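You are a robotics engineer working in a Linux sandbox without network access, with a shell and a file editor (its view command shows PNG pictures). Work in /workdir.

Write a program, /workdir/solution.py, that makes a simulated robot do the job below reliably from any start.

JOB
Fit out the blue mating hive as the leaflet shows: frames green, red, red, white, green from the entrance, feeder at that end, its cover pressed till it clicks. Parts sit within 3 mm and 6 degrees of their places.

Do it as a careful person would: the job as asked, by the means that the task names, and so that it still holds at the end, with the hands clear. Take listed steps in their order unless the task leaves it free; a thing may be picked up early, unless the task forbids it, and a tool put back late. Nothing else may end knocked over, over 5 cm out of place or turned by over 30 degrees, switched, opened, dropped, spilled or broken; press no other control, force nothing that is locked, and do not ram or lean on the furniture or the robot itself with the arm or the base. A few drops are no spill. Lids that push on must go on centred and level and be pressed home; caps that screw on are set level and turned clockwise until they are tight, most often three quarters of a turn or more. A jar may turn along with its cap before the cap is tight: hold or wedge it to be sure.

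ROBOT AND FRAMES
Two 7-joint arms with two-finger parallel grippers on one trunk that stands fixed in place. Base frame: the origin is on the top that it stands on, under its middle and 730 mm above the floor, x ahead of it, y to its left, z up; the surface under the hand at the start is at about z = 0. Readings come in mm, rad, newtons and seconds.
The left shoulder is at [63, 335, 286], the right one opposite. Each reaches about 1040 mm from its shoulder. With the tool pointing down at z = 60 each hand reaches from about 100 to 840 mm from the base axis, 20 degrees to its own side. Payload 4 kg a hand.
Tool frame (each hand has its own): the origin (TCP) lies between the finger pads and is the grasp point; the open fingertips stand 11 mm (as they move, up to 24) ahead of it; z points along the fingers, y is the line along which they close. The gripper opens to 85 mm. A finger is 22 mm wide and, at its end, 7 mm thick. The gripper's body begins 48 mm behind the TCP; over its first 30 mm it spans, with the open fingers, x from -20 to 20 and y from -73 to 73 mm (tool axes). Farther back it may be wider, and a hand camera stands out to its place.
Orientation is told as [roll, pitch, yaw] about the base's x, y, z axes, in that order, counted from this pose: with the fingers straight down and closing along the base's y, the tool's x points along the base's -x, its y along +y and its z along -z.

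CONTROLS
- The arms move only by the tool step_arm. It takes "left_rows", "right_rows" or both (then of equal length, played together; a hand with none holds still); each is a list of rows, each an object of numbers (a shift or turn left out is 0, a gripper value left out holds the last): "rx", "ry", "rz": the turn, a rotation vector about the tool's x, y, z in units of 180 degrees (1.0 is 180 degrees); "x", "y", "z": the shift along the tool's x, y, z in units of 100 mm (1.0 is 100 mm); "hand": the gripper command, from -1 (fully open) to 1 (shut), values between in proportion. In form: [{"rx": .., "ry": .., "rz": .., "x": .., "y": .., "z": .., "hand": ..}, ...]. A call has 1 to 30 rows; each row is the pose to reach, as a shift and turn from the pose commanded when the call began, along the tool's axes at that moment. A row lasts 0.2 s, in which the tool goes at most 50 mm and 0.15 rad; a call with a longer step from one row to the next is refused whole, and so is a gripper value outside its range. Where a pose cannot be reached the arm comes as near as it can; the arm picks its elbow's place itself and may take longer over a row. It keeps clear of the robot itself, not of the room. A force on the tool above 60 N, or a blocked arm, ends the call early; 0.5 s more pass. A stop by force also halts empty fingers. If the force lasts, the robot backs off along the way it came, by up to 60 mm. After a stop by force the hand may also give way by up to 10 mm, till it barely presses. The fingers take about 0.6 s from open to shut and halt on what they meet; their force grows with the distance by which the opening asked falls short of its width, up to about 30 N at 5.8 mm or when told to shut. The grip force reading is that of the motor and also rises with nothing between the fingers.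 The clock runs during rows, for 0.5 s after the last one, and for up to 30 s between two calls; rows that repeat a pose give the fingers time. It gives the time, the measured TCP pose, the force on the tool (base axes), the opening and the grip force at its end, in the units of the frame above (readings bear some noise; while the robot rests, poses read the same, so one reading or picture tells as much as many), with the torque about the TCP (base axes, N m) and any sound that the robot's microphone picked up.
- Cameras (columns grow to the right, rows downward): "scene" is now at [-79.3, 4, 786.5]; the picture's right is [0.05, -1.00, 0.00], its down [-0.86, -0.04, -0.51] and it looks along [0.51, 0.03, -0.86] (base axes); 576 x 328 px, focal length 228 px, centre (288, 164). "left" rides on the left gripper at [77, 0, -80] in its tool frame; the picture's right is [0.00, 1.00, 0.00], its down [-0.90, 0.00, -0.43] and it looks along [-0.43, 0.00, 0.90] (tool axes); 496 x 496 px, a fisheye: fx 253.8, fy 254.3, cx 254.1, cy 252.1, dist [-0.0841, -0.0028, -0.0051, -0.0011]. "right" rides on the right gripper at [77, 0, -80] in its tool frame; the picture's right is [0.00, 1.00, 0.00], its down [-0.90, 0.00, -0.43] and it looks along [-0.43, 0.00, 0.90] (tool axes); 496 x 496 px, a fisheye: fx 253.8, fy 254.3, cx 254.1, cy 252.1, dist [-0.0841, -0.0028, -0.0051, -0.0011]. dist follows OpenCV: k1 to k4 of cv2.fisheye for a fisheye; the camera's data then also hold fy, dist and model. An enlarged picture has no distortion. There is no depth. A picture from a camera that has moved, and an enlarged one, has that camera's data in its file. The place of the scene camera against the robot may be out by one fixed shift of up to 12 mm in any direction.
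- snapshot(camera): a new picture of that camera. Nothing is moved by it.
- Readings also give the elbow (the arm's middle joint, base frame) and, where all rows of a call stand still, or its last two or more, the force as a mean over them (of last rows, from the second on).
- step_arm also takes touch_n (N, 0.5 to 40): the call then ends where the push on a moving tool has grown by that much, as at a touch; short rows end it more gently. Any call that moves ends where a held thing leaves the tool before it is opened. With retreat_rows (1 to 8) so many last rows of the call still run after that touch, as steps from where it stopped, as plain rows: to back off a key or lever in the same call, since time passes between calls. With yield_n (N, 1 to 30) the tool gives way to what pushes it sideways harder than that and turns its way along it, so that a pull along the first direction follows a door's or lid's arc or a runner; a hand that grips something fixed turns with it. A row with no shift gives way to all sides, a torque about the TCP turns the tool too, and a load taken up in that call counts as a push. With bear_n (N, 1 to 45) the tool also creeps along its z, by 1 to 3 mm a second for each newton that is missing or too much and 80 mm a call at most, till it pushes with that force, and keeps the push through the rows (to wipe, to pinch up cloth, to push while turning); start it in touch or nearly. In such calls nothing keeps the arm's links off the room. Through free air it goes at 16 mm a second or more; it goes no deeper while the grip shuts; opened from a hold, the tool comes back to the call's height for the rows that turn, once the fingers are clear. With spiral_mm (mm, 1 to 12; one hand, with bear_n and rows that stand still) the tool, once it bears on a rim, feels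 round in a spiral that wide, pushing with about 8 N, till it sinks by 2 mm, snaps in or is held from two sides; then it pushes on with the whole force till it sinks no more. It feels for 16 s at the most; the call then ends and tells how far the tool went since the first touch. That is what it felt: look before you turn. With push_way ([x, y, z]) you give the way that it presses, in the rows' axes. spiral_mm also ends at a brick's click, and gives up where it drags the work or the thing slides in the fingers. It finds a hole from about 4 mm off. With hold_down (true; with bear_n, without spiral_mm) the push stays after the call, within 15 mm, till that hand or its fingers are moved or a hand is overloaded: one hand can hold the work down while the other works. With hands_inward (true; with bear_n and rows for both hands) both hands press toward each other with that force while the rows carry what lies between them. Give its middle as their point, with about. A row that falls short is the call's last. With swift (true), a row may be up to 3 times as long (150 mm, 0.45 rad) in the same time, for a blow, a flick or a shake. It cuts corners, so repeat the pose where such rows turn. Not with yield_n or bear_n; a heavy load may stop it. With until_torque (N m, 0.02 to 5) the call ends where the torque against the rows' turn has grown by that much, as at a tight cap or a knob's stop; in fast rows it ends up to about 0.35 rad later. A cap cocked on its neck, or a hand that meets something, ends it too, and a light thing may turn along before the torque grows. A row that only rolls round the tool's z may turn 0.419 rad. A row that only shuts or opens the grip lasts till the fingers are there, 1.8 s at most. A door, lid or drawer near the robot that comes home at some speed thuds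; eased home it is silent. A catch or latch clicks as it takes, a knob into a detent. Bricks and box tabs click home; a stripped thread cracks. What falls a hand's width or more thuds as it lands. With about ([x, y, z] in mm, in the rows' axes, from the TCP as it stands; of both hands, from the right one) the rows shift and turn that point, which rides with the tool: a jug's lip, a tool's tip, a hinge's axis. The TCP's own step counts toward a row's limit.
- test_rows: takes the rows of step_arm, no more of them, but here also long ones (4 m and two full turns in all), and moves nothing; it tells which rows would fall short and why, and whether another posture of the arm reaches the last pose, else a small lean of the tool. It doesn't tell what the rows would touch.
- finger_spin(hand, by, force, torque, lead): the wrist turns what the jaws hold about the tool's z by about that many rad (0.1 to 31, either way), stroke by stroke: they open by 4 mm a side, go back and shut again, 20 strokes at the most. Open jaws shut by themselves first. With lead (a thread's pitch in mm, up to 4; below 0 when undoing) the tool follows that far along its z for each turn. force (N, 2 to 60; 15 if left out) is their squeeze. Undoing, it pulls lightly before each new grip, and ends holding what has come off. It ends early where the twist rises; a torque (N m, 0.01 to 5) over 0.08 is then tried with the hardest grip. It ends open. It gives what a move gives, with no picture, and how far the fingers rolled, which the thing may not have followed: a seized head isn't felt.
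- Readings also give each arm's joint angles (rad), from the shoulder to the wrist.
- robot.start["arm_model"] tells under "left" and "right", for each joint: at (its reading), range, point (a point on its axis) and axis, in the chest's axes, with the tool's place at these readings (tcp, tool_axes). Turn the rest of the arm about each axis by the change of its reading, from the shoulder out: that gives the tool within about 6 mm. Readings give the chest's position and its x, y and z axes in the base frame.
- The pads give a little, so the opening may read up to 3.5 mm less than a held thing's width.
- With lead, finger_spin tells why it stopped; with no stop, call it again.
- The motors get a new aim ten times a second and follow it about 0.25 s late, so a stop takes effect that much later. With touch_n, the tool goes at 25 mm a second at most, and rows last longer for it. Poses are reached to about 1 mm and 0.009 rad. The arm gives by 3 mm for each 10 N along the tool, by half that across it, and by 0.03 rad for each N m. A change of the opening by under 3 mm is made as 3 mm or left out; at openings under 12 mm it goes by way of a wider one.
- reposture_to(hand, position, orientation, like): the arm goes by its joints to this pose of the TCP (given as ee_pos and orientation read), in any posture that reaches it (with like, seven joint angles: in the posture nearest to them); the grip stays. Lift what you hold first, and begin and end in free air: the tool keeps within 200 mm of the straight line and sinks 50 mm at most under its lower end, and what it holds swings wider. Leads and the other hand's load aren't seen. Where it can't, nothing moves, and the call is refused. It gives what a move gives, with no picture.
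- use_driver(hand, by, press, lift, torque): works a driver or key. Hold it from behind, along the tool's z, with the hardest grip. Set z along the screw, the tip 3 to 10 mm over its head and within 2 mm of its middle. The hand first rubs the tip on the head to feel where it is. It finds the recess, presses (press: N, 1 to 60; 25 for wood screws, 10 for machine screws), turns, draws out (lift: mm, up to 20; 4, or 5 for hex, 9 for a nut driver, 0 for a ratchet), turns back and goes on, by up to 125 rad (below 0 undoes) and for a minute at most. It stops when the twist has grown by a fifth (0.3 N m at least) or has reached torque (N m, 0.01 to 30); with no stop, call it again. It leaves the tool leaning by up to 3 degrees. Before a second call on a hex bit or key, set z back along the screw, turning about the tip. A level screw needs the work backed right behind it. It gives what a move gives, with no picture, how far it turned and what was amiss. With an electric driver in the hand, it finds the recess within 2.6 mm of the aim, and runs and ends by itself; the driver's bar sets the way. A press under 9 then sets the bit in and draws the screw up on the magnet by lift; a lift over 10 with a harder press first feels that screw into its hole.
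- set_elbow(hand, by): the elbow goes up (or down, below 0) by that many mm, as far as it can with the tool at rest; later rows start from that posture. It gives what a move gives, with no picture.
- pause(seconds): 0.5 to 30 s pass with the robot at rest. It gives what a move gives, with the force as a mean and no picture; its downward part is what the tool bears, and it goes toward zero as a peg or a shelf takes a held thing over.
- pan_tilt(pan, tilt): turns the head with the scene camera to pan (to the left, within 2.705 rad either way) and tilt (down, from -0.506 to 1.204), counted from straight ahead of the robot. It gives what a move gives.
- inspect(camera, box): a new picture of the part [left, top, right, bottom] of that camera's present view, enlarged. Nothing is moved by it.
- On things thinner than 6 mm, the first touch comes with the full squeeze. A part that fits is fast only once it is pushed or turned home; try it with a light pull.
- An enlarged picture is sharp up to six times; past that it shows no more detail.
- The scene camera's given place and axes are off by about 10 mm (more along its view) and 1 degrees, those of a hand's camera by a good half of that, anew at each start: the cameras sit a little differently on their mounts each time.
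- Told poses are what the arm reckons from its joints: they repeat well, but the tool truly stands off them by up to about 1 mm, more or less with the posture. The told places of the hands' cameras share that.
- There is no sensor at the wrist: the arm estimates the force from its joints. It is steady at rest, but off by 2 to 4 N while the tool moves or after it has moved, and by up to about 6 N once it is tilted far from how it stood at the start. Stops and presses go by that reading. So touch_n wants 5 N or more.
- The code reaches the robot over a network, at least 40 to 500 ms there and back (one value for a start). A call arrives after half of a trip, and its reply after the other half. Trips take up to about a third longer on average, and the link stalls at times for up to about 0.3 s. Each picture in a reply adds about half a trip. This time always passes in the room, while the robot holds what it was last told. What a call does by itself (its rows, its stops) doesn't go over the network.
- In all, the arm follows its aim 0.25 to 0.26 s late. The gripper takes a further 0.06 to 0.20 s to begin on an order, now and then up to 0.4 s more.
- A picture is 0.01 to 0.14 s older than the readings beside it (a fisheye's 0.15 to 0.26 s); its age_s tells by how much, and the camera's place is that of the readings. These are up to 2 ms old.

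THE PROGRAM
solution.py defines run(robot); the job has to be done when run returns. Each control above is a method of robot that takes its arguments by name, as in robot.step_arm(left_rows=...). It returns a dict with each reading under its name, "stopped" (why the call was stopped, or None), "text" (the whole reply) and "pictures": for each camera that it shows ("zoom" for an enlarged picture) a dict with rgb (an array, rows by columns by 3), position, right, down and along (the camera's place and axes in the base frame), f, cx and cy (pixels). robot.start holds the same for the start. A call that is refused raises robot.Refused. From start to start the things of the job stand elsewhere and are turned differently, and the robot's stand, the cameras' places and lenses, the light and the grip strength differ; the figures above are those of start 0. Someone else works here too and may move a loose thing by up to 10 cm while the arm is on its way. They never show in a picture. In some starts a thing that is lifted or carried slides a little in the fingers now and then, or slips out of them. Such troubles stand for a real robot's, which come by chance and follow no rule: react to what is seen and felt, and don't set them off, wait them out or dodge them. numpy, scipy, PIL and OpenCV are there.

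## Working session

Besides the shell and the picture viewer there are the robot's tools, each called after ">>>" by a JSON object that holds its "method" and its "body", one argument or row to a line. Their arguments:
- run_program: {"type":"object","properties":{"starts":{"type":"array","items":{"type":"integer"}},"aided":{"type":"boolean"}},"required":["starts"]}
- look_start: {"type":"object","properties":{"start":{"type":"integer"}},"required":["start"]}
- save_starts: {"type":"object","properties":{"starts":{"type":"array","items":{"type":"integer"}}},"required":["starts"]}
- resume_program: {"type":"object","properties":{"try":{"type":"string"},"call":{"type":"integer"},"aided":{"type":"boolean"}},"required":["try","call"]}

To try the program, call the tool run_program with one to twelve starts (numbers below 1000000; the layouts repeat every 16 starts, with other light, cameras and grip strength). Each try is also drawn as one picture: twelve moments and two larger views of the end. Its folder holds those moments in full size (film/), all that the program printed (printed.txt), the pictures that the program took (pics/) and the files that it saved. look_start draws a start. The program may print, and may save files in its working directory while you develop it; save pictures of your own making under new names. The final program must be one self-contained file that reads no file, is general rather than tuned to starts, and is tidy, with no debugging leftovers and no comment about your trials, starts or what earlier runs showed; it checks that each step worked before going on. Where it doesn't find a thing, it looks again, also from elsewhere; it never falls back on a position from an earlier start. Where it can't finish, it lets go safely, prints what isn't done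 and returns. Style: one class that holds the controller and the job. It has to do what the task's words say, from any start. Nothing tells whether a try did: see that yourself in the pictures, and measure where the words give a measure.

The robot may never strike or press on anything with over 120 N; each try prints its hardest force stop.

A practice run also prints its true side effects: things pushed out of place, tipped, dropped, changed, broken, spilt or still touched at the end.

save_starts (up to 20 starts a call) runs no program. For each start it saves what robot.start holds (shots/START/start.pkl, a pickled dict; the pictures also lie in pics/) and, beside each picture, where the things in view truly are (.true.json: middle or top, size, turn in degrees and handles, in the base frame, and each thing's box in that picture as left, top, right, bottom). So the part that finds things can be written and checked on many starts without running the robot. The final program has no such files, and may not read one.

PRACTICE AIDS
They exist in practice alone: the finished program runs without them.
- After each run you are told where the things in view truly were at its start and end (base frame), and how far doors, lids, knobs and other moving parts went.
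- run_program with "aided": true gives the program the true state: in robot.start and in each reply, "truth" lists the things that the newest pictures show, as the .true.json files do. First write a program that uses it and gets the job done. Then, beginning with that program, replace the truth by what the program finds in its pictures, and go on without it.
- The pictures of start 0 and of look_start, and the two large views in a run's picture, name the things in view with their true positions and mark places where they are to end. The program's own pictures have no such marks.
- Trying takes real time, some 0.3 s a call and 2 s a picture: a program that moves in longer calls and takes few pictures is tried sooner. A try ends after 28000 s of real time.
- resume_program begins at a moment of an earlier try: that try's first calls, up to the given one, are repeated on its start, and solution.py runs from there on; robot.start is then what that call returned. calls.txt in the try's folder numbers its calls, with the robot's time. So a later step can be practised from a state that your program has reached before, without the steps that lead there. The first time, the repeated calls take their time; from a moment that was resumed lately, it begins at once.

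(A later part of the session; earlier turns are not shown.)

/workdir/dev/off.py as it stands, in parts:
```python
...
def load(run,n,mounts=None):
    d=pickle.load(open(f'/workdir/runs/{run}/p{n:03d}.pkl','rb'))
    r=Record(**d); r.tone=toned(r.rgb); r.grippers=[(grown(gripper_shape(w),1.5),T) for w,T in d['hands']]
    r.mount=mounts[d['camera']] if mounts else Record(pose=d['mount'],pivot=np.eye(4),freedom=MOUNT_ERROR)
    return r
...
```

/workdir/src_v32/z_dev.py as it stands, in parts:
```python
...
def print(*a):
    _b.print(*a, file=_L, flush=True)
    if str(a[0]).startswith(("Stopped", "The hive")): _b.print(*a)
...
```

```bash
cd /workdir && sed -n 400,900p src/c_robot.py
```

```text
                poses = attitudes(pictures, kind, point, self.fitted + self.stock, self.scenery(), (0, self.floor()))
                things += [body(kind, pose, TUMBLED) for pose in [thing.pose for thing in things] + poses]
                for roam, count in ((8, 200), (5, 40), (3, 20)):
                    for thing in things[:count]:
                        fit(pictures, [[thing]], self.scenery(), roam=roam)
                    things = sorted(filter(self.is_plausible, things[:count]), key=lambda thing: -thing.support)
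                things.sort(key=lambda thing: -thing.evidence)
            things = [thing for thing in things if thing.support > TRACKED
                      and any(tint(picture, thing, self.scenery()) > 0.2 for picture in pictures)]
            if things:
                yield pictures, things

    def finds(self, kind, expected, fallen):
        """Looks for a part, and makes sure of it from other sides. Yields it with the pictures."""
        for fallen in (False, True)[fallen:]:
            for pictures, things in self.sightings(kind, expected, fallen):
                point = middle(things[0])
                wishes = ((60, 34), (180, 34), (-60, 34)) if fallen else ((90, 22),)
                pictures += self.views(self.hand_for(point), point, kind.focus, wishes)
                things = [thing for thing in things if length(middle(thing) - point) < 100]
                for thing in things:
                    fit(pictures, [[thing]], self.scenery(), roam=5)
                thing = max(filter(self.is_plausible, things), key=lambda thing: thing.evidence, default=None)
                if thing is not None and thing.support > FOUND and thing.evidence > 90 * fallen:
                    if kind.twins == ROUND and abs(thing.pose[2, 2]) < 0.98:
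                        thing.pose = thing.pose @ turn(z=bearing(thing.pose[2]))
                    if thing.sunk > 0 and not fallen:
                        self.holders.append((kind.holder, thing.pose))
                    yield thing, pictures

    def align(self, pictures, guesses, freedom):
        """Fits the hive and the mounts of the cameras that took the pictures. Each guess is a pose of
        the hive, a shift of the cameras along their views, and a roam. The best one is kept."""
        mounts = [mount for mount in self.mounts.values() if any(mount is picture.mount for picture in pictures)]
        starts, results = [mount.pose for mount in mounts], []
        for pose, depth, roam in guesses:
            hive = body(HIVE, pose, freedom)
            for mount, start in zip(mounts, starts):
                mount.pose = start @ shift(z=depth)
            for share in (1, 0.4, 0.15):
                fit(pictures, [[hive]], roam=share * roam, mounts=mounts)
            results.append((hive, [mount.pose for mount in mounts]))
        hive, poses = max(results, key=lambda result: result[0].evidence)
        for mount, pose in zip(mounts, poses):
            mount.pose = pose
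        return hive

    def calibrate(self):
        """Finds the hive and, from several views of it, how the hands' cameras sit on their mounts."""
        def either_way(pictures, pose):
            return self.align(pictures, [(pose @ turn(z=flip), 0, 6) for flip in (0, 180)], LEVEL)

        for _, (hive, *_) in self.sightings(HIVE):
            hive.pose[2, 3] = BOARD_THICKNESS
            first, pictures, supports = self.hand_for(middle(hive)), [], []
            for hand in (first, self.other(first)):
                point = apply(hive.pose, 110 * Z)
                own = (self.views(hand, point, HIVE.focus, ((-120, 22), (0, 34), (120, 22)), EYE_HEIGHT - 20)
                       + self.views(hand, point, HIVE.focus, ((60, 10), (-60, 10)), EYE_HEIGHT + 70))
                hive = either_way(own, self.align(own, product([hive.pose], DEPTH_GUESSES, (12, 36)), LEVEL).pose)
                pictures += own
                supports.append(hive.support)
            if min(supports) > SURE:
                self.hive = body(HIVE, either_way(pictures, hive.pose).pose, STANDING)
                return
            for hand in HANDS:
                self.mounts[hand].pose = MOUNT
        raise RuntimeError("the hive was not found")

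    def take_stock(self):
        """Calibrates the head's camera on the hive, and notes the parts that it sees clearly."""
        for hand in HANDS:
            self.park(hand)
        picture = self.picture("scene", apply(self.hive.pose, 70 * Z), 220)
        if self.align([picture], product([self.hive.pose], DEPTH_GUESSES, (12, 36)), SEATED).support < SURE:
            picture.mount.pose = np.eye(4)
            return
        for kind, _, _ in STEPS:
            matches = [thing for picture in self.overviews for thing in self.matches(picture, kind, (), STANDING)]
            thing = max(matches, key=lambda thing: thing.merit, default=None)
            if thing is not None and thing.support > FOUND:
                self.stock.append(thing)
                self.holders.append((kind.holder, thing.pose))

    def refind_hive(self, pictures):
        """Looks for the hive afresh in pictures that don't show it where it was."""
        best = body(HIVE, self.hive.pose, STANDING)
        for x, y, yaw in product(range(-100, 101, 50), range(-100, 101, 50), (0, 12, -12)):
            guess = body(HIVE, self.hive.pose @ shift(x, y) @ turn(z=yaw), STANDING)
            fit(pictures, [[guess]], roam=36)
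            best = max(best, guess, key=lambda thing: thing.support)
        if best.support > TRACKED:
            self.hive.pose = best.pose

    def watch(self, hand, thing, focus):
        """Measures a part that is held or set down against the hive, with both hands' cameras."""
        point = (middle(thing) + focus) / 2
        radius = thing.part.focus + length(point - focus) / 2
        pictures = [self.picture(camera, point, radius) for camera in (hand, self.other(hand))]
        hive, expected = self.hive.pose, thing.pose
        fit(pictures, [self.assembly(), [thing]], roam=6)
        if self.hive.support < TRACKED:
            self.hive.pose = hive
            self.refind_hive(pictures)
            thing.pose = expected
            fit(pictures, [self.assembly(), [thing]], roam=6)
        best = thing.support, thing.pose
        for lean in (0, 7, -7, 15, -15, 25, -25):
            if best[0] < SURE:
                thing.pose = expected @ thing.pivot @ turn(y=lean) @ inverse(thing.pivot)
                fit(pictures, [[thing]], solids_of(self.assembly()), roam=18)
                if thing.support > best[0] + 0.1:
                    best = thing.support, thing.pose
        thing.pose = best[1]
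        fit(pictures, [self.assembly(), [thing]], roam=0)
        return thing.support > TRACKED and self.hive.support > TRACKED

    # Planning. A hold is the tool's pose in the frame of a part.

    def summit(self):
        """The height at which a part's foot passes over the hive and all that is on it."""
        return 25 + max(apply(world(thing), thing.part.shape.edges[:, :3])[:, 2].max() for thing in self.assembly())

    def grasps(self, hand, thing, grip):
        """The holds by which a hand can come at a part as it lies, with the arm's joints. The easy
        ones come first, the tight ones later, and those that have missed before last."""
        points = skin(grown(hand_shape(grip.width + 2 * grip.room), -2), 4.5)
        obstacles = self.scenery() + solids_of([thing])
        floor = min(self.floor(), foot_height(thing)) + 0.5
        options = []
        for cost, hold in holds_for(thing.part, grip):
            tool = thing.pose @ hold
            if slant(tool) > STEEPEST:
                continue
            swept = np.vstack([apply(tool @ shift(z=-back), points) for back in (0, HOVER)])
            if swept[:, 2].min() > floor and not inside(obstacles, swept).any():
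                cost += slant(tool) + 60 * inside(obstacles, swept, 3.5).any()
                cost += 100 * sum(length(between(tool, missed)) < 12 for missed in self.missed)
                options.append((round(cost), hold))
        for _, hold in sorted(options, key=lambda option: option[0]):
            hover = thing.pose @ hold @ shift(z=-HOVER)
            joints = self.follow(hand, (self.stage(hand, hover), hover, thing.pose @ hold))
            if joints is not None:
                yield hold, joints

    def seatings(self, kind, hold, goal, pose):
        """The twins of a goal, nearest to a pose first, at which the hand has room."""
        points = apply(hold, skin(hand_shape(kind.pinches[0].width)))
        for seated in sorted((goal @ turn(z=twin) for twin in kind.twins),
                             key=lambda seated: length(between(pose, seated)[3:])):
            if not inside(solids_of(self.assembly()), apply(shift(z=kind.short) @ seated, points)).any():
                yield seated

    def low_way(self, thing, hold, seated, back):
        """The lowest level way for a part over what lies between it and its seat: its two ends.
        It rises to the first end with so many mm toward the seat."""
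        kind = thing.part
        points = np.vstack([skin(kind.shape, 8), apply(hold, skin(hand_shape(kind.pinches[0].width), 15))])
        obstacles = self.scenery() + [(HIVE_BULK, self.hive.pose)]
        toward = unit((place(seated) - place(thing.pose)) * (1, 1, 0))
        for height in np.arange(seated[2, 3] + kind.near + 12, FREE_HEIGHT, 10):
            up = shift(*back * toward + Z * max(height - thing.pose[2, 3], 30)) @ thing.pose
            over = shift(z=height - seated[2, 3]) @ seated @ shift(y=kind.standoff)
            if not any(inside(obstacles, apply(shift(z=-SAG) @ blend(up, over, share), points), 4).any()
                       for share in np.linspace(1, 0, 25)):
                break
        return up, over

    def plan_carry(self, hand, thing, goal):
        """A way for one hand to take a part to its goal, if it can without turning it round, or None."""
        grip = thing.part.pinches[0]
        for widest, (hold, joints) in product((135, 180), self.grasps(hand, thing, grip)):
            for seated in self.seatings(thing.part, hold, goal, thing.pose):
                if length(between(thing.pose, seated)[3:]) > widest or self.joints_for(hand, seated @ hold) is None:
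                    continue
                for back in (0, 45, 90):
                    up, over = self.low_way(thing, hold, seated, back)
                    way = [up, blend(up, over, 1 / 3), blend(up, over, 2 / 3), over, seated]
                    if self.follow(hand, [pose @ hold for pose in way], joints) is not None:
                        return Record(hand=hand, grip=grip, hold=hold, up=up, over=over, relay=None)
        return None

    def deliveries(self, hand, kind, goal):
        """The ways in which a hand that has a part by its usual pinch can bring it down on its goal."""
        for _, hold in holds_for(kind, kind.pinches[0]):
            for seated in self.seatings(kind, hold, goal, goal):
                over = shift(z=self.summit() - seated[2, 3]) @ seated @ shift(y=kind.standoff)
                if self.follow(hand, (self.stage(hand, over @ hold), over @ hold, seated @ hold)) is not None:
                    yield Record(hand=hand, grip=kind.pinches[0], hold=hold, over=over)
                    break

    def plan_relay(self, kind, giver, options):
        """A chain of hand-overs that starts at the giver and has one link out of each list of options.
        Returns the first link, which tells where the hands can meet and what follows, or None."""
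        first, form = giver.hold, skin(kind.shape, 3)
        openings = giver.grip.width, giver.grip.width + giver.grip.room
        giving = apply(first, np.vstack([skin(hand_shape(opening), 3) for opening in openings]))
        for taker in (option for option in options[0] if option.hand != giver.hand):
            second, shut = taker.hold, hand_shape(taker.grip.width)
            wide = hand_shape(taker.grip.width + 2 * taker.grip.room)
            coming = [(wide, second @ shift(z=-back)) for back in (0, HOVER / 2, HOVER)]
            if inside(coming, form, 1).any() or inside([(shut, second)] + coming, giving, 1).any():
                continue
            places = [pose for pose in meetings(first, second, np.sign(self.shoulder(giver.hand)[1]))
                      if self.follow(giver.hand, (pose @ first, pose @ first @ shift(z=-100))) is not None
                      and self.follow(taker.hand, (pose @ second @ shift(z=-150), pose @ second)) is not None]
            if len(places) > 1:
                relay = self.plan_relay(kind, taker, options[1:]) if options[1:] else None
                if relay or not options[1:]:
                    return Record(**vars(taker), meetings=places, relay=relay)
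        return None

    def plan(self, thing, goal):
        """How to bring a part to its goal, with one hand or, if it has fallen over, from hand to hand; or None."""
        kind, nearer = thing.part, self.hand_for(middle(thing))
        hands = nearer, self.other(nearer)
        for plan in filter(None, (self.plan_carry(hand, thing, goal) for hand in hands)):
            return plan
        up = shift(z=HOVER + max(thing.sunk, 30)) @ thing.pose
        picks = [Record(hand=hand, grip=grip, hold=hold, up=up) for hand, grip in product(hands, kind.pinches)
                 for hold, _ in self.grasps(hand, thing, grip)]
        passes = [Record(hand=hand, grip=grip, hold=hold) for hand, grip in product(hands, kind.pinches[1:])
                  for _, hold in holds_for(kind, grip)]
        ends = [end for hand in hands for end in self.deliveries(hand, kind, goal)]
        for options, pick in product(([ends], [passes, ends]), picks):
            pick.relay = self.plan_relay(kind, pick, options)
            if pick.relay:
                return pick
        return None

    # The job

    def post(self, hand):
        """Sends an idle hand to where it watches the hive from its own side."""
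        side = np.sign((self.shoulder(hand) - self.shoulder(self.other(hand))) @ self.hive.pose[:3, 0])
        target, front = apply(self.hive.pose, (0, 20, 130)), bearing(self.hive.pose[:, 1])
        for angle in (125, 110, 90, 70, 50):
            view = view_pose(target, front + side * angle, 52, 370)
            if self.joints_for(hand, view) is not None and self.travel(hand, view):
                break
        self.grip(hand, OPEN)

    def take(self, thing, plan, pictures, screens):
        """Comes at a part along the fingers, looks again from near, and grips it. Tells if it has it."""
        hand, grip, hold, kind, seen = plan.hand, plan.grip, plan.hold, thing.part, thing.pose
        self.grip(hand, grip.width + 2 * grip.room)
        if self.feel(hand, thing.pose @ hold @ shift(z=-HOVER)) > 4.5:
            self.missed.append(thing.pose @ hold)
            return False
        close = self.picture(hand, middle(thing), 0.7 * kind.focus)
        fit(pictures + [close], [[thing]], screens, roam=5)
        now = body(kind, thing.pose, UNMOVED, sunk=thing.sunk)
        fit([close], [[now]], screens, roam=5)
        if now.support < TRACKED or length(middle(now) - middle(thing)) > 6:
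            thing.pose = seen
            return False
        self.move(hand, thing.pose @ hold @ shift(z=-24))
        if self.feel(hand, thing.pose @ hold) < 4.5:
            self.grip(hand, 0)
        if self.holds(hand, grip):
            thing.grip = inverse(self.tool(hand)) @ thing.pose
            return True
        self.missed.append(thing.pose @ hold)
        self.grip(hand, grip.width + 2 * grip.room)
        self.move(hand, thing.pose @ hold @ shift(z=-HOVER))
        return False

    def lift(self, hand, goal):
        """Takes a part that was just gripped up to a goal, at first by touch. One that sticks is drawn
        out with a slow, bounded pull. Tells if the hand is free to go on."""
        clear = min(self.aims[hand][2, 3] + HOVER, goal[2, 3])
        for pull in (0, 20, 30, 40):
            if pull:
                self.press(hand, pull, 3.0, way=Z)
            self.rise(hand, max(clear - self.aims[hand][2, 3], 0), GENTLE, touch_n=TOUCH)
            if not self.state["stopped"]:
                self.move(hand, goal)
            if not (self.state["stopped"] and self.is_loaded(hand)):
                return True
        return False

    def hand_over(self, thing, plan):
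        """Passes a part from the hand that picked it up to the other. Tells if that has it."""
        giver, relay = plan.hand, plan.relay
        thing.freedom, thing.sunk = telling_freedom(thing.part, TUMBLED), -1
        for meeting in islice(cycle(relay.meetings), ATTEMPTS):
            self.park(relay.hand)
            if not (self.holds(giver, plan.grip) and self.travel(giver, meeting @ plan.hold)):
                continue
            thing.pose = self.tool(giver) @ thing.grip
            if not self.travel(relay.hand, thing.pose @ relay.hold @ shift(z=-150)):
                continue
            pictures = [self.picture(hand, middle(thing), thing.part.focus) for hand in HANDS]
            for roam in (12, 4):
                fit(pictures, [[thing]], roam=roam)
            if thing.support < TRACKED:
                continue
            thing.grip = inverse(self.tool(giver)) @ thing.pose
            if self.take(thing, relay, pictures, ()):
                self.grip(giver, plan.grip.width + plan.grip.room)
                self.move(giver, self.aims[giver] @ shift(z=-100), speed=STEADY / 2)
                self.park(giver)
                return True
            self.move(relay.hand, thing.pose @ relay.hold @ shift(z=-150))
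        self.park(relay.hand)
        return False

    def measure_grip(self, hand, thing, goal):
        """Looks how a part sits in the hand, and where the hive is. Tells if both were seen."""
        kind, tool = thing.part, self.tool(hand)
        thing.pose, thing.sunk = tool @ thing.grip, -1
        thing.pivot = inverse(thing.grip) @ shift(z=finger_lead(kind.pinches[0].width) - PINCH_DEPTH)
        thing.freedom = (6, 0.7, 6, min(kind.sway, 0.5), kind.sway, 0.5)
        seen = self.holds(hand, kind.pinches[0]) and self.watch(hand, thing, apply(goal, kind.mark.centre))
        if seen:
            thing.grip = inverse(tool) @ thing.pose
        return seen

    def aim_for(self, hand, thing, goal):
        """The tool's pose that brings a held part to a goal."""
        return nearest_twin(thing.part, goal, self.tool(hand) @ thing.grip) @ inverse(thing.grip)

    def line_up(self, hand, thing, taker, offset, play):
        """Brings a held part to a pose in its taker's frame, by sight. Tells if it is there."""
        for _ in range(4):
            if not self.measure_grip(hand, thing, world(taker) @ offset):
                return False
            aim = self.aim_for(hand, thing, world(taker) @ offset)
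            correction = misfit(thing.part, self.aims[hand] @ thing.grip, aim @ thing.grip)
            self.rise(hand, max(place(aim @ thing.grip)[2] - place(thing.pose)[2] - 3, 0))
            self.move(hand, aim, speed=2 * GENTLE)
            if correction < play:
                return True
        return False

    def insert(self, hand, thing, taker, seat, over):
        """Lowers a held part from a pose over its seat into it. Tells if it is there and may be let go."""
        kind = thing.part
        clear = shift(0, kind.standoff, over[2, 3] - (world(taker) @ seat)[2, 3]) @ seat
        near = shift(z=kind.near) @ seat

        def height(above=seat):
            return (inverse(world(taker) @ above) @ self.tool(hand) @ thing.grip)[2, 3]

        def aim(offset):
            return self.aim_for(hand, thing, world(taker) @ offset)

        def home():
            return -5 < height() < kind.short and self.holds(hand, kind.pinches[0])

        lined_up = False
        self.move(hand, over @ inverse(thing.grip))
        for _ in range(ATTEMPTS):
            if not self.holds(hand, kind.pinches[0]):
                return False
            if lined_up:
                self.rise(hand, -height(near), 2 * GENTLE)
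            else:
                self.rise(hand, max(-height(clear), 0))
                self.move(hand, aim(clear))
                self.post(self.other(hand))
                if not self.line_up(hand, thing, taker, clear, 4.0):
                    continue
                if self.lower(hand, height(near) - kind.standoff) > 3:
                    continue
                self.move(hand, aim(shift(z=kind.standoff) @ near), aim(near), speed=2 * GENTLE)
            lined_up = self.line_up(hand, thing, taker, near, 1.0)
            if not lined_up:
                continue
            self.lower(hand, height() + 5, CREEP)
            if not home() and self.measure_grip(hand, thing, world(taker) @ seat) and height() >= kind.short:
                self.press(hand, 10, spiral_mm=3)
                self.measure_grip(hand, thing, world(taker) @ seat)
            if home():
                return True
        return False

    def close_cover(self, hand):
        """Presses the cover that the hand holds on the feeder till it clicks."""
        clicked = any(self.press(hand, force, 3.0) for force in (30, 45, 45))
        self.press(hand, 4, 2.0)
        return clicked

    def let_go(self, hand, grip):
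        self.move(hand, self.tool(hand))
        self.grip(hand, grip.width + grip.room)
        self.rise(hand, 25, STEADY / 2)
        self.rise(hand, 45)

    def put_back(self, hand, thing, grip, tool):
        """Sets a held part down again, with the tool about where it was when the part was picked up."""
        depth = HOVER + thing.part.sunk + 10
        above = shift(z=depth) @ tool
        self.carry_over(hand, above)
        if self.feel(hand, above) < 4.5:
            self.lower(hand, depth + 3)
        thing.pose = self.tool(hand) @ thing.grip
        self.let_go(hand, grip)

    def confirm(self, hand, thing, taker, seat):
        """Looks whether a part that was let go sits in its seat, and if so counts it to the hive."""
        kind = thing.part
        goal = inverse(self.hive.pose) @ nearest_twin(kind, world(taker) @ seat, thing.pose)
        sway = min(kind.sway, 1.0)
        rider = body(kind, goal, (4, 4, 6, sway, sway, 4), self.hive, kind.sunk)
        self.grip(hand, OPEN)
        if not self.watch(hand, rider, middle(rider)):
            return False
        goal = nearest_twin(kind, inverse(self.hive.pose) @ world(taker) @ seat, rider.pose)
        half = shift(z=kind.mark.centre[2] / 2)
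        error = between(goal @ half, rider.pose @ half)
        if length(error[:3]) > 2.8 or length(error[3:]) > 5:
            return False
        error = between(goal @ rider.pivot, rider.pose @ rider.pivot)
        rider.pose, rider.freedom = goal @ shift(*error[:2]) @ turn(z=error[5]), SEATED
        self.fitted.append(rider)
        return True

    def bring(self, thing, plan, taker, seat):
        """Brings a part that was just gripped into its seat. Tells if it sits there. If it doesn't,
        the part has been put back or has fallen, and its pose tells about where."""
        kind, origin, holder = thing.part, thing.pose, plan
        try:
            if not self.lift(plan.hand, plan.up @ inverse(thing.grip)):
                self.let_go(plan.hand, plan.grip)
                return False
            while holder.relay and self.hand_over(thing, holder):
                holder = holder.relay
            hand, grip = holder.hand, holder.grip
            if plan.relay and not holder.relay:
                self.carry_over(hand, holder.over @ holder.hold)
            if not holder.relay and self.insert(hand, thing, taker, seat, holder.over):
                clicked = kind is not COVER or self.close_cover(hand)
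                thing.pose = self.tool(hand) @ thing.grip
                self.let_go(hand, grip)
                return clicked and self.confirm(hand, thing, taker, seat)
            thing.pose = self.last_held @ thing.grip
            return False
        finally:
            if self.has_dropped(holder.hand):
                self.let_go(holder.hand, holder.grip)
            elif self.is_loaded(holder.hand):
                hold = inverse(thing.grip) if holder is plan else plan.hold
                self.put_back(holder.hand, thing, holder.grip, origin @ hold)

    def fit_part(self, kind, taker, seat):
        """Does one step of the leaflet."""
        stored = next((thing for thing in self.stock if thing.part is kind), None)
        self.stock = [thing for thing in self.stock if thing is not stored]
        expected, fallen = stored and middle(stored), False
        for _ in range(ATTEMPTS):
            for thing, pictures in self.finds(kind, expected, fallen):
                plan = self.plan(thing, world(taker) @ seat)
                if plan:
                    break
            else:
                raise RuntimeError(f"the {kind.name} was not found where a hand can take it")
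            self.park(self.other(plan.hand))
            if not self.travel(plan.hand, self.stage(plan.hand, thing.pose @ plan.hold @ shift(z=-HOVER))):
                self.missed.append(thing.pose @ plan.hold)
            elif self.take(thing, plan, pictures, self.scenery()):
                if self.bring(thing, plan, taker, seat):
                    return
                fallen = True
            expected = middle(thing)
        raise RuntimeError(f"the {kind.name} would not go into its place")

    def work(self):
        try:
            for hand in HANDS:
                self.rise(hand, max(EYE_HEIGHT - self.aims[hand][2, 3], 0), BRISK)
            self.survey()
            self.calibrate()
            self.take_stock()
            for kind, taker, seat in STEPS:
                self.fit_part(kind, next(thing for thing in self.assembly() if thing.part is taker), seat)
            print("The hive is fitted out.")
        except (RuntimeError, self.robot.Refused) as trouble:
            missing = ", ".join(kind.name for kind, _, _ in STEPS[len(self.fitted):])
            print(f"Stopped, as {trouble}. Not fitted: {missing}.")
        for hand in HANDS:
            self.park(hand)


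def run(robot):
    HiveFitter(robot).work()
```

```bash
cd /workdir && python3 - <<'E'
import re,glob
for d in sorted(glob.glob('runs/032_start*')):
    L=[l.split() for l in open(d+'/calls.txt') if l.strip()]
    rows=[(int(l[0]),float(l[1]),l[3]) for l in L if l[0].isdigit()]
    gaps=[]
    for i in range(3,len(rows)):
        if all(rows[i-k][2]=='inspect' for k in (1,)) and rows[i][1]-rows[i-1][1]>22:
            gaps.append((rows[i][0],rows[i-1][1],round(rows[i][1]-rows[i-1][1])))
    print(d,len(rows),rows[-1][1],gaps, set(tuple(l[4:]) for l in L if len(l)>4))
E
ls runs/032_start67/film runs/032_start67/pics | head -60
```

```text
runs/032_start60 490 1230.6 [(36, 136.2, 39)] set()
runs/032_start61 486 1023.5 [(36, 118.9, 39)] set()
runs/032_start62 524 1125.9 [(36, 123.5, 39)] set()
runs/032_start63 508 1069.0 [(36, 121.6, 38)] set()
runs/032_start64 508 1166.2 [(36, 126.8, 39)] set()
runs/032_start65 523 1034.6 [(36, 117.1, 38)] set()
runs/032_start66 534 1141.5 [(36, 117.1, 38), (74, 250.0, 23)] set()
runs/032_start67 617 1446.3 [(36, 119.1, 39), (62, 230.2, 37), (238, 624.2, 40), (464, 1108.7, 40)] set()
runs/032_start68 518 1159.5 [(36, 126.6, 33)] set()
runs/032_start69 523 1139.2 [(36, 119.7, 39), (485, 1015.9, 40)] set()
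runs/032_start70 508 1009.0 [(36, 115.3, 32)] set()
runs/032_start71 510 1223.7 [(36, 131.3, 39)] set()
runs/032_start67/film:
00_0s.png
01_38s.png
02_88s.png
03_158s.png
04_267s.png
05_337s.png
06_467s.png
07_582s.png
08_827s.png
09_1030s.png
10_1344s.png
11_1446s.png

runs/032_start67/pics:
000_left.json
000_left.png
000_right.json
000_right.png
000_scene.json
000_scene.png
007_zoom.json
007_zoom.png
008_zoom.json
008_zoom.png
009_zoom.json
009_zoom.png
010_zoom.json
010_zoom.png
011_zoom.json
011_zoom.png
012_zoom.json
012_zoom.png
015_zoom.json
015_zoom.png
018_zoom.json
018_zoom.png
021_zoom.json
021_zoom.png
024_zoom.json
024_zoom.png
026_zoom.json
026_zoom.png
029_zoom.json
029_zoom.png
034_zoom.json
034_zoom.png
037_zoom.json
037_zoom.png
040_zoom.json
040_zoom.png
042_zoom.json
042_zoom.png
045_zoom.json
045_zoom.png
048_zoom.json
048_zoom.png
051_zoom.json
051_zoom.png
054_zoom.json
```

View /workdir/runs/032_start67/film.png

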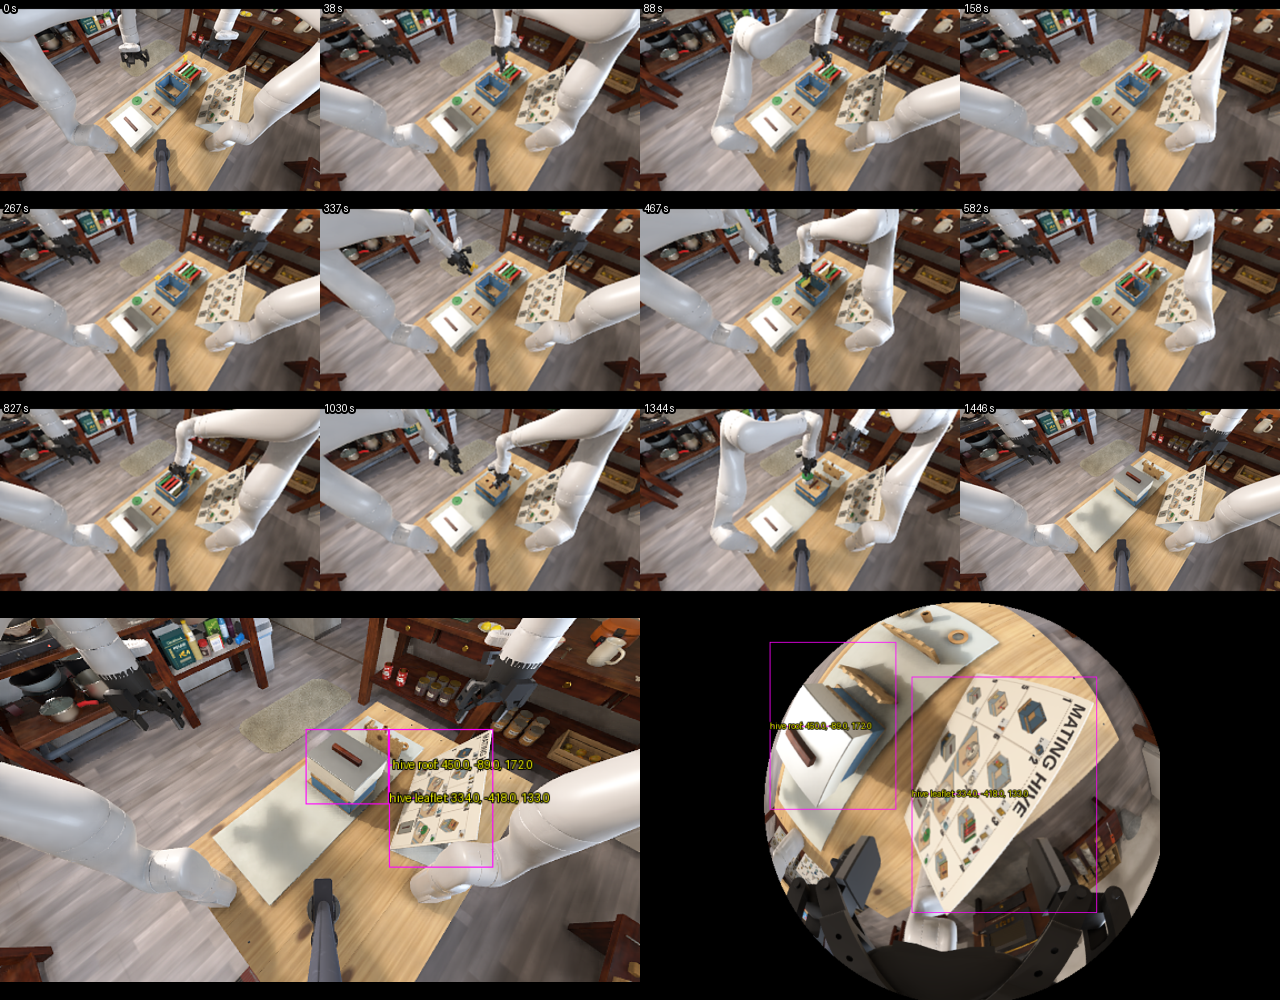

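```bash
cd /workdir && for r in "67 52 82" "67 222 250" "67 448 476" "69 468 498" "66 56 90"; do set -- $r; echo "== $1"; sed -n "$2,$3p" runs/032_start$1/calls.txt | awk '{printf "%s:%s:%s  ", $1,$2,substr($4,1,4)} END{print ""}'; done; ls runs/032_start67/pics | grep png | tr '\n' ' '
```

```text
== 67
52:204.9:step  53:206.8:step  54:208.3:step  55:209.3:step  56:210.8:repo  57:211.0:insp  58:217.6:repo  59:217.7:insp  60:230.1:repo  61:230.2:insp  62:267.3:repo  63:271.9:repo  64:272.1:insp  65:276.4:repo  66:276.5:insp  67:287.4:repo  68:287.5:insp  69:302.7:repo  70:303.9:step  71:310.5:step  72:314.4:step  73:314.5:insp  74:315.7:step  75:317.3:step  76:319.0:step  77:321.4:step  78:322.4:step  79:324.0:step  80:326.1:repo  81:328.3:repo  82:330.5:repo  
== 67
222:589.8:insp  223:590.7:step  224:592.3:step  225:593.5:step  226:595.3:step  227:596.5:step  228:597.7:step  229:598.9:step  230:600.2:step  231:601.2:step  232:605.0:repo  233:605.1:insp  234:611.7:repo  235:611.8:insp  236:624.2:repo  237:624.2:insp  238:663.7:repo  239:663.9:insp  240:668.9:repo  241:669.0:insp  242:679.7:repo  243:679.8:insp  244:694.3:repo  245:695.7:step  246:701.9:step  247:701.9:insp  248:703.1:step  249:704.7:step  250:705.9:step  
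== 67
448:1070.6:step  449:1072.2:step  450:1073.5:step  451:1075.9:step  452:1077.7:step  453:1080.4:step  454:1081.5:step  455:1082.8:step  456:1083.9:step  457:1085.6:step  458:1087.8:repo  459:1087.9:insp  460:1094.5:repo  461:1094.6:insp  462:1108.6:repo  463:1108.7:insp  464:1148.9:repo  465:1149.0:insp  466:1153.8:repo  467:1153.9:insp  468:1165.6:repo  469:1165.7:insp  470:1178.7:repo  471:1180.1:step  472:1186.7:step  473:1190.3:step  474:1190.4:insp  475:1191.5:step  476:1193.2:step  
== 69
468:981.9:step  469:982.0:insp  470:983.1:step  471:984.7:step  472:985.7:step  473:988.2:step  474:989.4:step  475:990.6:step  476:991.8:step  477:993.1:step  478:994.1:step  479:996.5:repo  480:996.6:insp  481:1003.3:repo  482:1003.4:insp  483:1015.8:repo  484:1015.9:insp  485:1055.4:repo  486:1055.5:insp  487:1060.3:repo  488:1060.5:insp  489:1071.0:repo  490:1071.1:insp  491:1079.4:repo  492:1080.8:step  493:1087.5:step  494:1087.5:insp  495:1088.8:step  496:1090.4:step  497:1091.8:step  498:1094.2:step  
== 66
56:193.2:repo  57:195.6:repo  58:195.7:insp  59:198.7:repo  60:203.2:repo  61:203.3:insp  62:208.2:repo  63:212.4:repo  64:212.5:insp  65:216.3:repo  66:216.4:insp  67:219.5:repo  68:219.6:insp  69:226.2:repo  70:234.8:repo  71:234.9:insp  72:250.0:repo  73:250.0:insp  74:273.4:repo  75:273.5:insp  76:288.7:repo  77:288.8:insp  78:301.6:repo  79:302.8:step  80:309.4:step  81:311.4:step  82:311.5:insp  83:312.6:step  84:314.1:step  85:315.3:step  86:317.7:step  87:319.0:step  88:322.6:step  89:323.4:step  90:324.2:step  
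000_left.png 000_right.png 000_scene.png 007_zoom.png 008_zoom.png 009_zoom.png 010_zoom.png 011_zoom.png 012_zoom.png 015_zoom.png 018_zoom.png 021_zoom.png 024_zoom.png 026_zoom.png 029_zoom.png 034_zoom.png 037_zoom.png 040_zoom.png 042_zoom.png 045_zoom.png 048_zoom.png 051_zoom.png 054_zoom.png 060_zoom.png 075_zoom.png 077_zoom.png 080_zoom.png 084_zoom.png 086_zoom.png 089_zoom.png 095_zoom.png 111_zoom.png 112_zoom.png 115_zoom.png 135_zoom.png 136_zoom.png 139_zoom.png 140_zoom.png 145_zoom.png 146_zoom.png 150_zoom.png 151_zoom.png 160_zoom.png 161_zoom.png 166_zoom.png 168_zoom.png 173_zoom.png 183_zoom.png 184_zoom.png 190_zoom.png 191_zoom.png 194_zoom.png 195_zoom.png 204_zoom.png 205_zoom.png 210_zoom.png 212_zoom.png 216_zoom.png 227_zoom.png 228_zoom.png 233_zoom.png 234_zoom.png 244_zoom.png 245_zoom.png 249_zoom.png 251_zoom.png 256_zoom.png 267_zoom.png 269_zoom.png 272_zoom.png 275_zoom.png 277_zoom.png 279_zoom.png 284_zoom.png 294_zoom.png 295_zoom.png 300_zoom.png 301_zoom.png 311_zoom.png 312_zoom.png 316_zoom.png 318_zoom.png 322_zoom.png 333_zoom.png 334_zoom.png 339_zoom.png 340_zoom.png 343_zoom.png 344_zoom.png 347_zoom.png 348_zoom.png 357_zoom.png 358_zoom.png 363_zoom.png 365_zoom.png 369_zoom.png 380_zoom.png 381_zoom.png 386_zoom.png 387_zoom.png 396_zoom.png 397_zoom.png 401_zoom.png 403_zoom.png 409_zoom.png 419_zoom.png 420_zoom.png 425_zoom.png 426_zoom.png 435_zoom.png 436_zoom.png 440_zoom.png 443_zoom.png 448_zoom.png 458_zoom.png 459_zoom.png 464_zoom.png 465_zoom.png 468_zoom.png 469_zoom.png 479_zoom.png 480_zoom.png 484_zoom.png 486_zoom.png 491_zoom.png 504_zoom.png 506_zoom.png 508_zoom.png 511_zoom.png 513_zoom.png 515_zoom.png 520_zoom.png 530_zoom.png 531_zoom.png 537_zoom.png 538_zoom.png 547_zoom.png 548_zoom.png 552_zoom.png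 554_zoom.png 559_zoom.png 570_zoom.png 571_zoom.png 576_zoom.png 577_zoom.png 586_zoom.png 587_zoom.png 591_zoom.png 593_zoom.png 598_zoom.png 608_zoom.png 609_zoom.png 615_zoom.png 616_zoom.png 627_zoom.png 628_zoom.png 631_zoom.png 633_zoom.png 637_zoom.png 648_zoom.png 649_zoom.png 654_zoom.png 655_zoom.png 664_zoom.png 665_zoom.png 
```

```bash
cd /workdir && python3 - <<'E'
import glob,os
from PIL import Image, ImageDraw
def pics(s):
    rows=[l.split() for l in open(f'runs/032_start{s}/calls.txt') if l.strip() and l.split()[0].isdigit()]
    ins=[(int(r[0]),float(r[1])) for r in rows if r[3]=='inspect']
    files=sorted(glob.glob(f'runs/032_start{s}/pics/*_zoom.png'))
    print(s,len(ins),len(files))
    return ins,files
for s in range(60,72): pics(s)
os.makedirs('tmp',exist_ok=True)
def sheet(name,items):
    W=320
    im=Image.new('RGB',(W*5,W*len(items)))
    for r,(s,idx) in enumerate(items):
        ins,files=pics(s)
        for c,i in enumerate(idx):
            f=f'runs/032_start{s}/pics/{i:03d}_zoom.png'
            p=Image.open(f).convert('RGB'); p.thumbnail((W,W))
            im.paste(p,(c*W,r*W)); ImageDraw.Draw(im).text((c*W+3,r*W+3),f'{s} #{i}',fill=(255,255,0))
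    im.save(name)
sheet('tmp/rec67.png',[(67,[54,60,75,77,80]),(67,[251,256,267,269,272]),(67,[486,491,504,506,508])])
E
ls runs/032_start69/pics | grep png | tail -25 | tr '\n' ' '; echo; ls runs/032_start66/pics | grep png | sed -n 18,42p | tr '\n' ' '
```

```text
60 128 128
61 126 126
62 142 142
63 136 136
64 134 134
65 142 142
66 149 149
67 162 162
68 142 142
69 139 139
70 137 137
71 138 138
67 162 162
67 162 162
67 162 162
467_zoom.png 469_zoom.png 475_zoom.png 485_zoom.png 486_zoom.png 491_zoom.png 492_zoom.png 503_zoom.png 504_zoom.png 508_zoom.png 510_zoom.png 514_zoom.png 525_zoom.png 527_zoom.png 530_zoom.png 532_zoom.png 534_zoom.png 537_zoom.png 541_zoom.png 551_zoom.png 552_zoom.png 557_zoom.png 558_zoom.png 568_zoom.png 569_zoom.png 
040_zoom.png 042_zoom.png 045_zoom.png 048_zoom.png 051_zoom.png 054_zoom.png 056_zoom.png 058_zoom.png 060_zoom.png 062_zoom.png 063_zoom.png 064_zoom.png 065_zoom.png 066_zoom.png 069_zoom.png 072_zoom.png 076_zoom.png 079_zoom.png 083_zoom.png 085_zoom.png 088_zoom.png 092_zoom.png 095_zoom.png 098_zoom.png 101_zoom.png 
```

View /workdir/tmp/rec67.png

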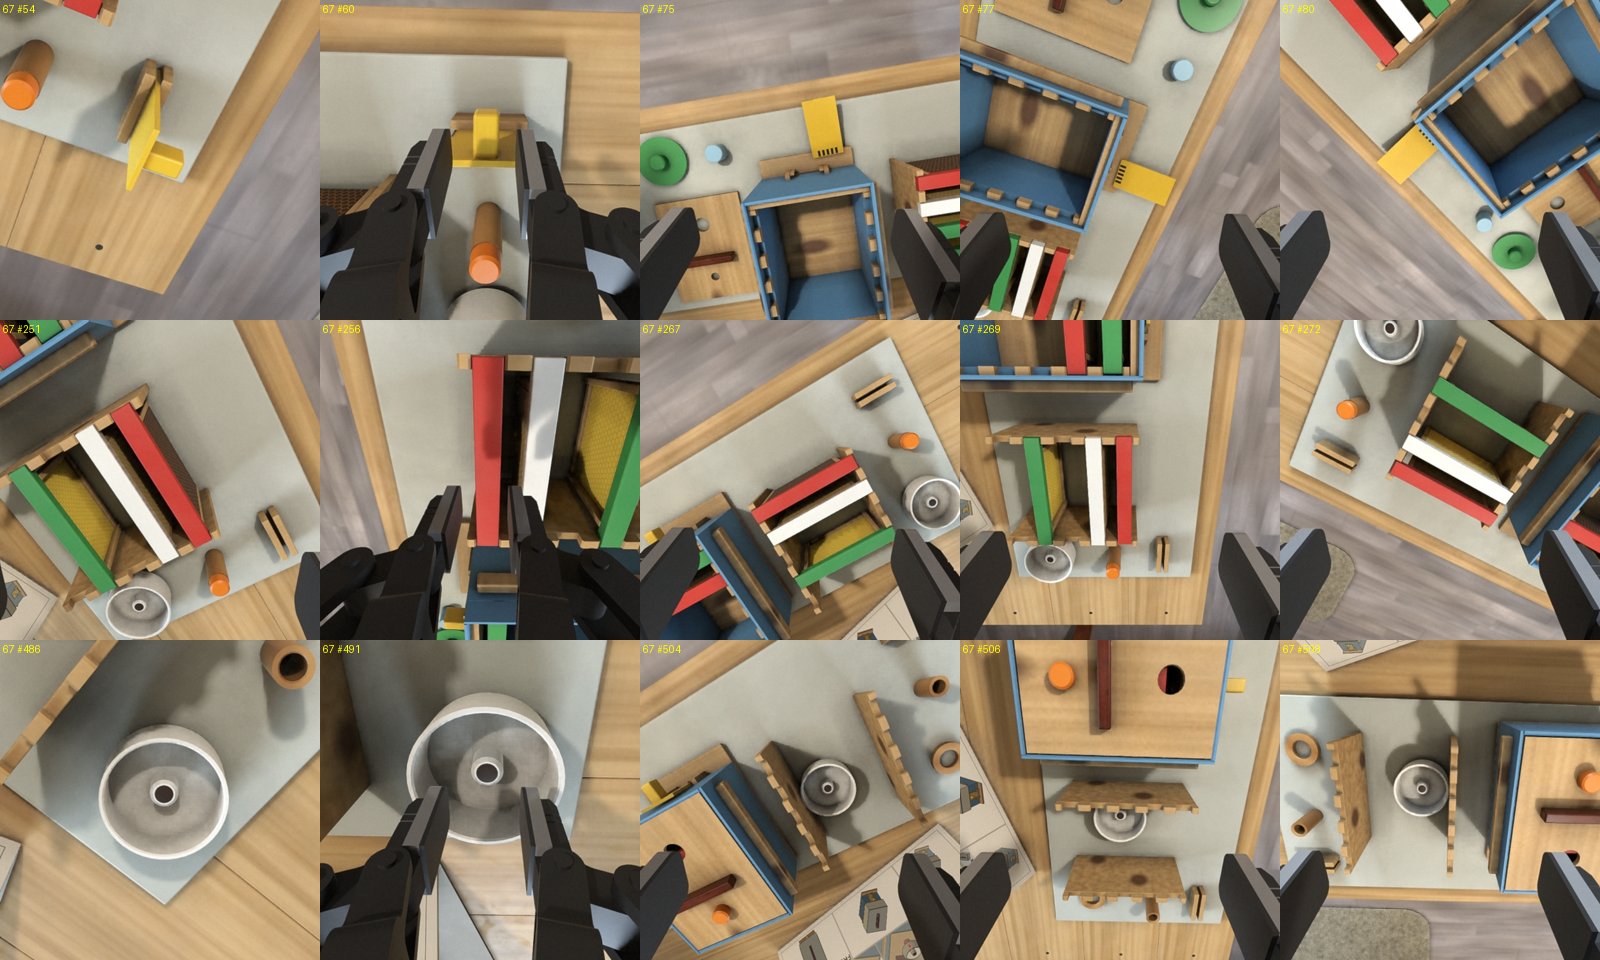

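```bash
cd /workdir && python3 - <<'E'
from PIL import Image, ImageDraw
def sheet(name,items):
    W=320
    im=Image.new('RGB',(W*5,W*len(items)))
    for r,(s,idx) in enumerate(items):
        for c,i in enumerate(idx):
            f=f'runs/032_start{s}/pics/{i:03d}_zoom.png'
            p=Image.open(f).convert('RGB'); p.thumbnail((W,W))
            im.paste(p,(c*W,r*W)); ImageDraw.Draw(im).text((c*W+3,r*W+3),f'{s} #{i}',fill=(255,255,0))
    im.save(name)
sheet('tmp/rec69.png',[(69,[510,514,525,527,530]),(66,[54,56,58,60,69]),(66,[72,76,79,83,88])])
E
```

```text
(no output)
```

View /workdir/tmp/rec69.png

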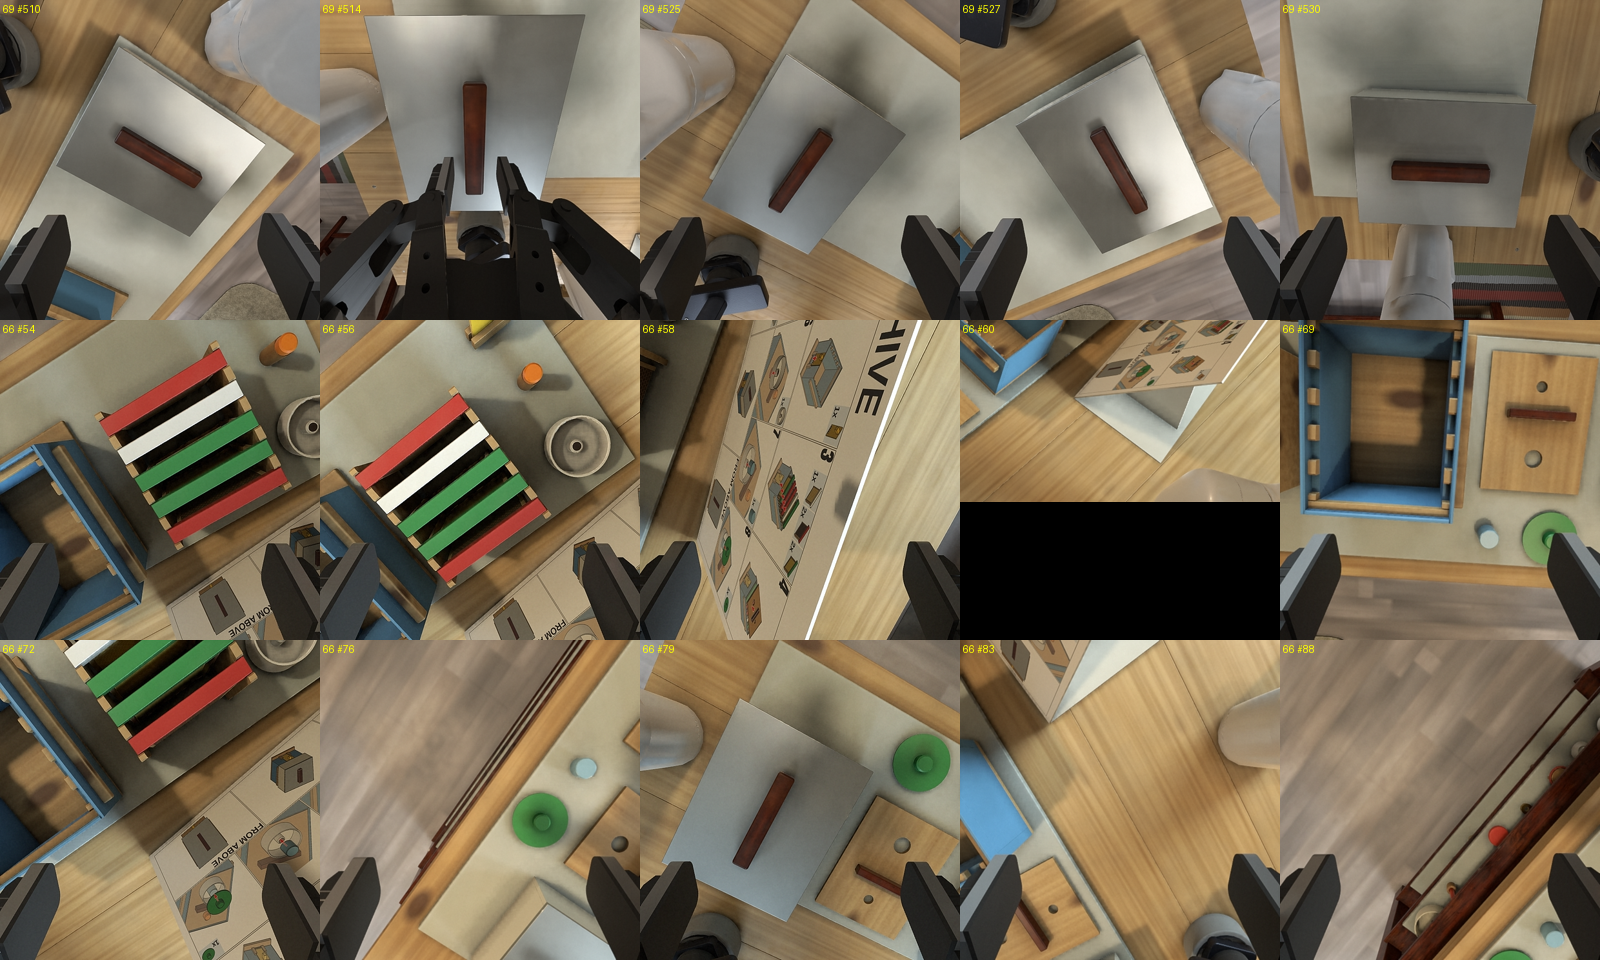

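```bash
cd /workdir && python3 - <<'E'
import glob,re
from PIL import Image, ImageDraw
out={}
for s in range(60,72):
    rows=[l.split() for l in open(f'runs/032_start{s}/calls.txt') if l.strip() and l.split()[0].isdigit()]
    code=''.join({'inspect':'i','step_arm':'s','reposture_to':'r'}[r[3]] for r in rows)
    files=sorted(glob.glob(f'runs/032_start{s}/pics/*_zoom.png'))
    idx={}
    k=0
    for n,c in enumerate(code):
        if c=='i': idx[n]=files[k]; k+=1
    # searches of three or more views in a row after the calibration
    long=[(m.start(),rows[m.start()][1],m.group().count('i')) for m in re.finditer(r'(?:r+s?i(?!i)){3,}',code) if m.start()>40]
    # confirm pairs: a pair of pictures that is followed by a new search (or the end)
    conf=[m.start() for m in re.finditer(r'ii(?=(?:[rs]*r+s?i(?!i)[rs]*r+s?i(?!i))|[rs]*$)',code) if m.start()>40]
    print(s,long,len(conf))
    out[s]=[(idx[c],idx[c+1]) for c in conf]
import pickle; pickle.dump(out,open('tmp/conf.pkl','wb'))
E
```

```text
60 [] 12
61 [] 12
62 [] 12
63 [] 12
64 [] 12
65 [] 12
66 [(50, '181.6', 11)] 13
67 [(55, '210.8', 6), (231, '605.0', 6), (457, '1087.8', 6)] 12
68 [] 12
69 [(478, '996.5', 6)] 12
70 [] 12
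71 [] 12
```

```bash
cd /workdir && python3 - <<'E'
import pickle
from PIL import Image, ImageDraw
out=pickle.load(open('tmp/conf.pkl','rb'))
W=270
for name,starts in (('tmp/chkA.png',range(60,66)),('tmp/chkB.png',range(66,72))):
    im=Image.new('RGB',(W*6,W*4))
    for c,s in enumerate(starts):
        conf=out[s][-12:]
        for r,(step,cam,label) in enumerate(((5,0,'frames'),(5,1,'frames, other hand'),(7,1,'cage'),(10,1,'cover'))):
            p=Image.open(conf[step][cam]).convert('RGB'); p.thumbnail((W,W))
            im.paste(p,(c*W,r*W)); ImageDraw.Draw(im).text((c*W+3,r*W+3),f'{s} {label}',fill=(255,255,0))
    im.save(name)
E
```

```text
(no output)
```

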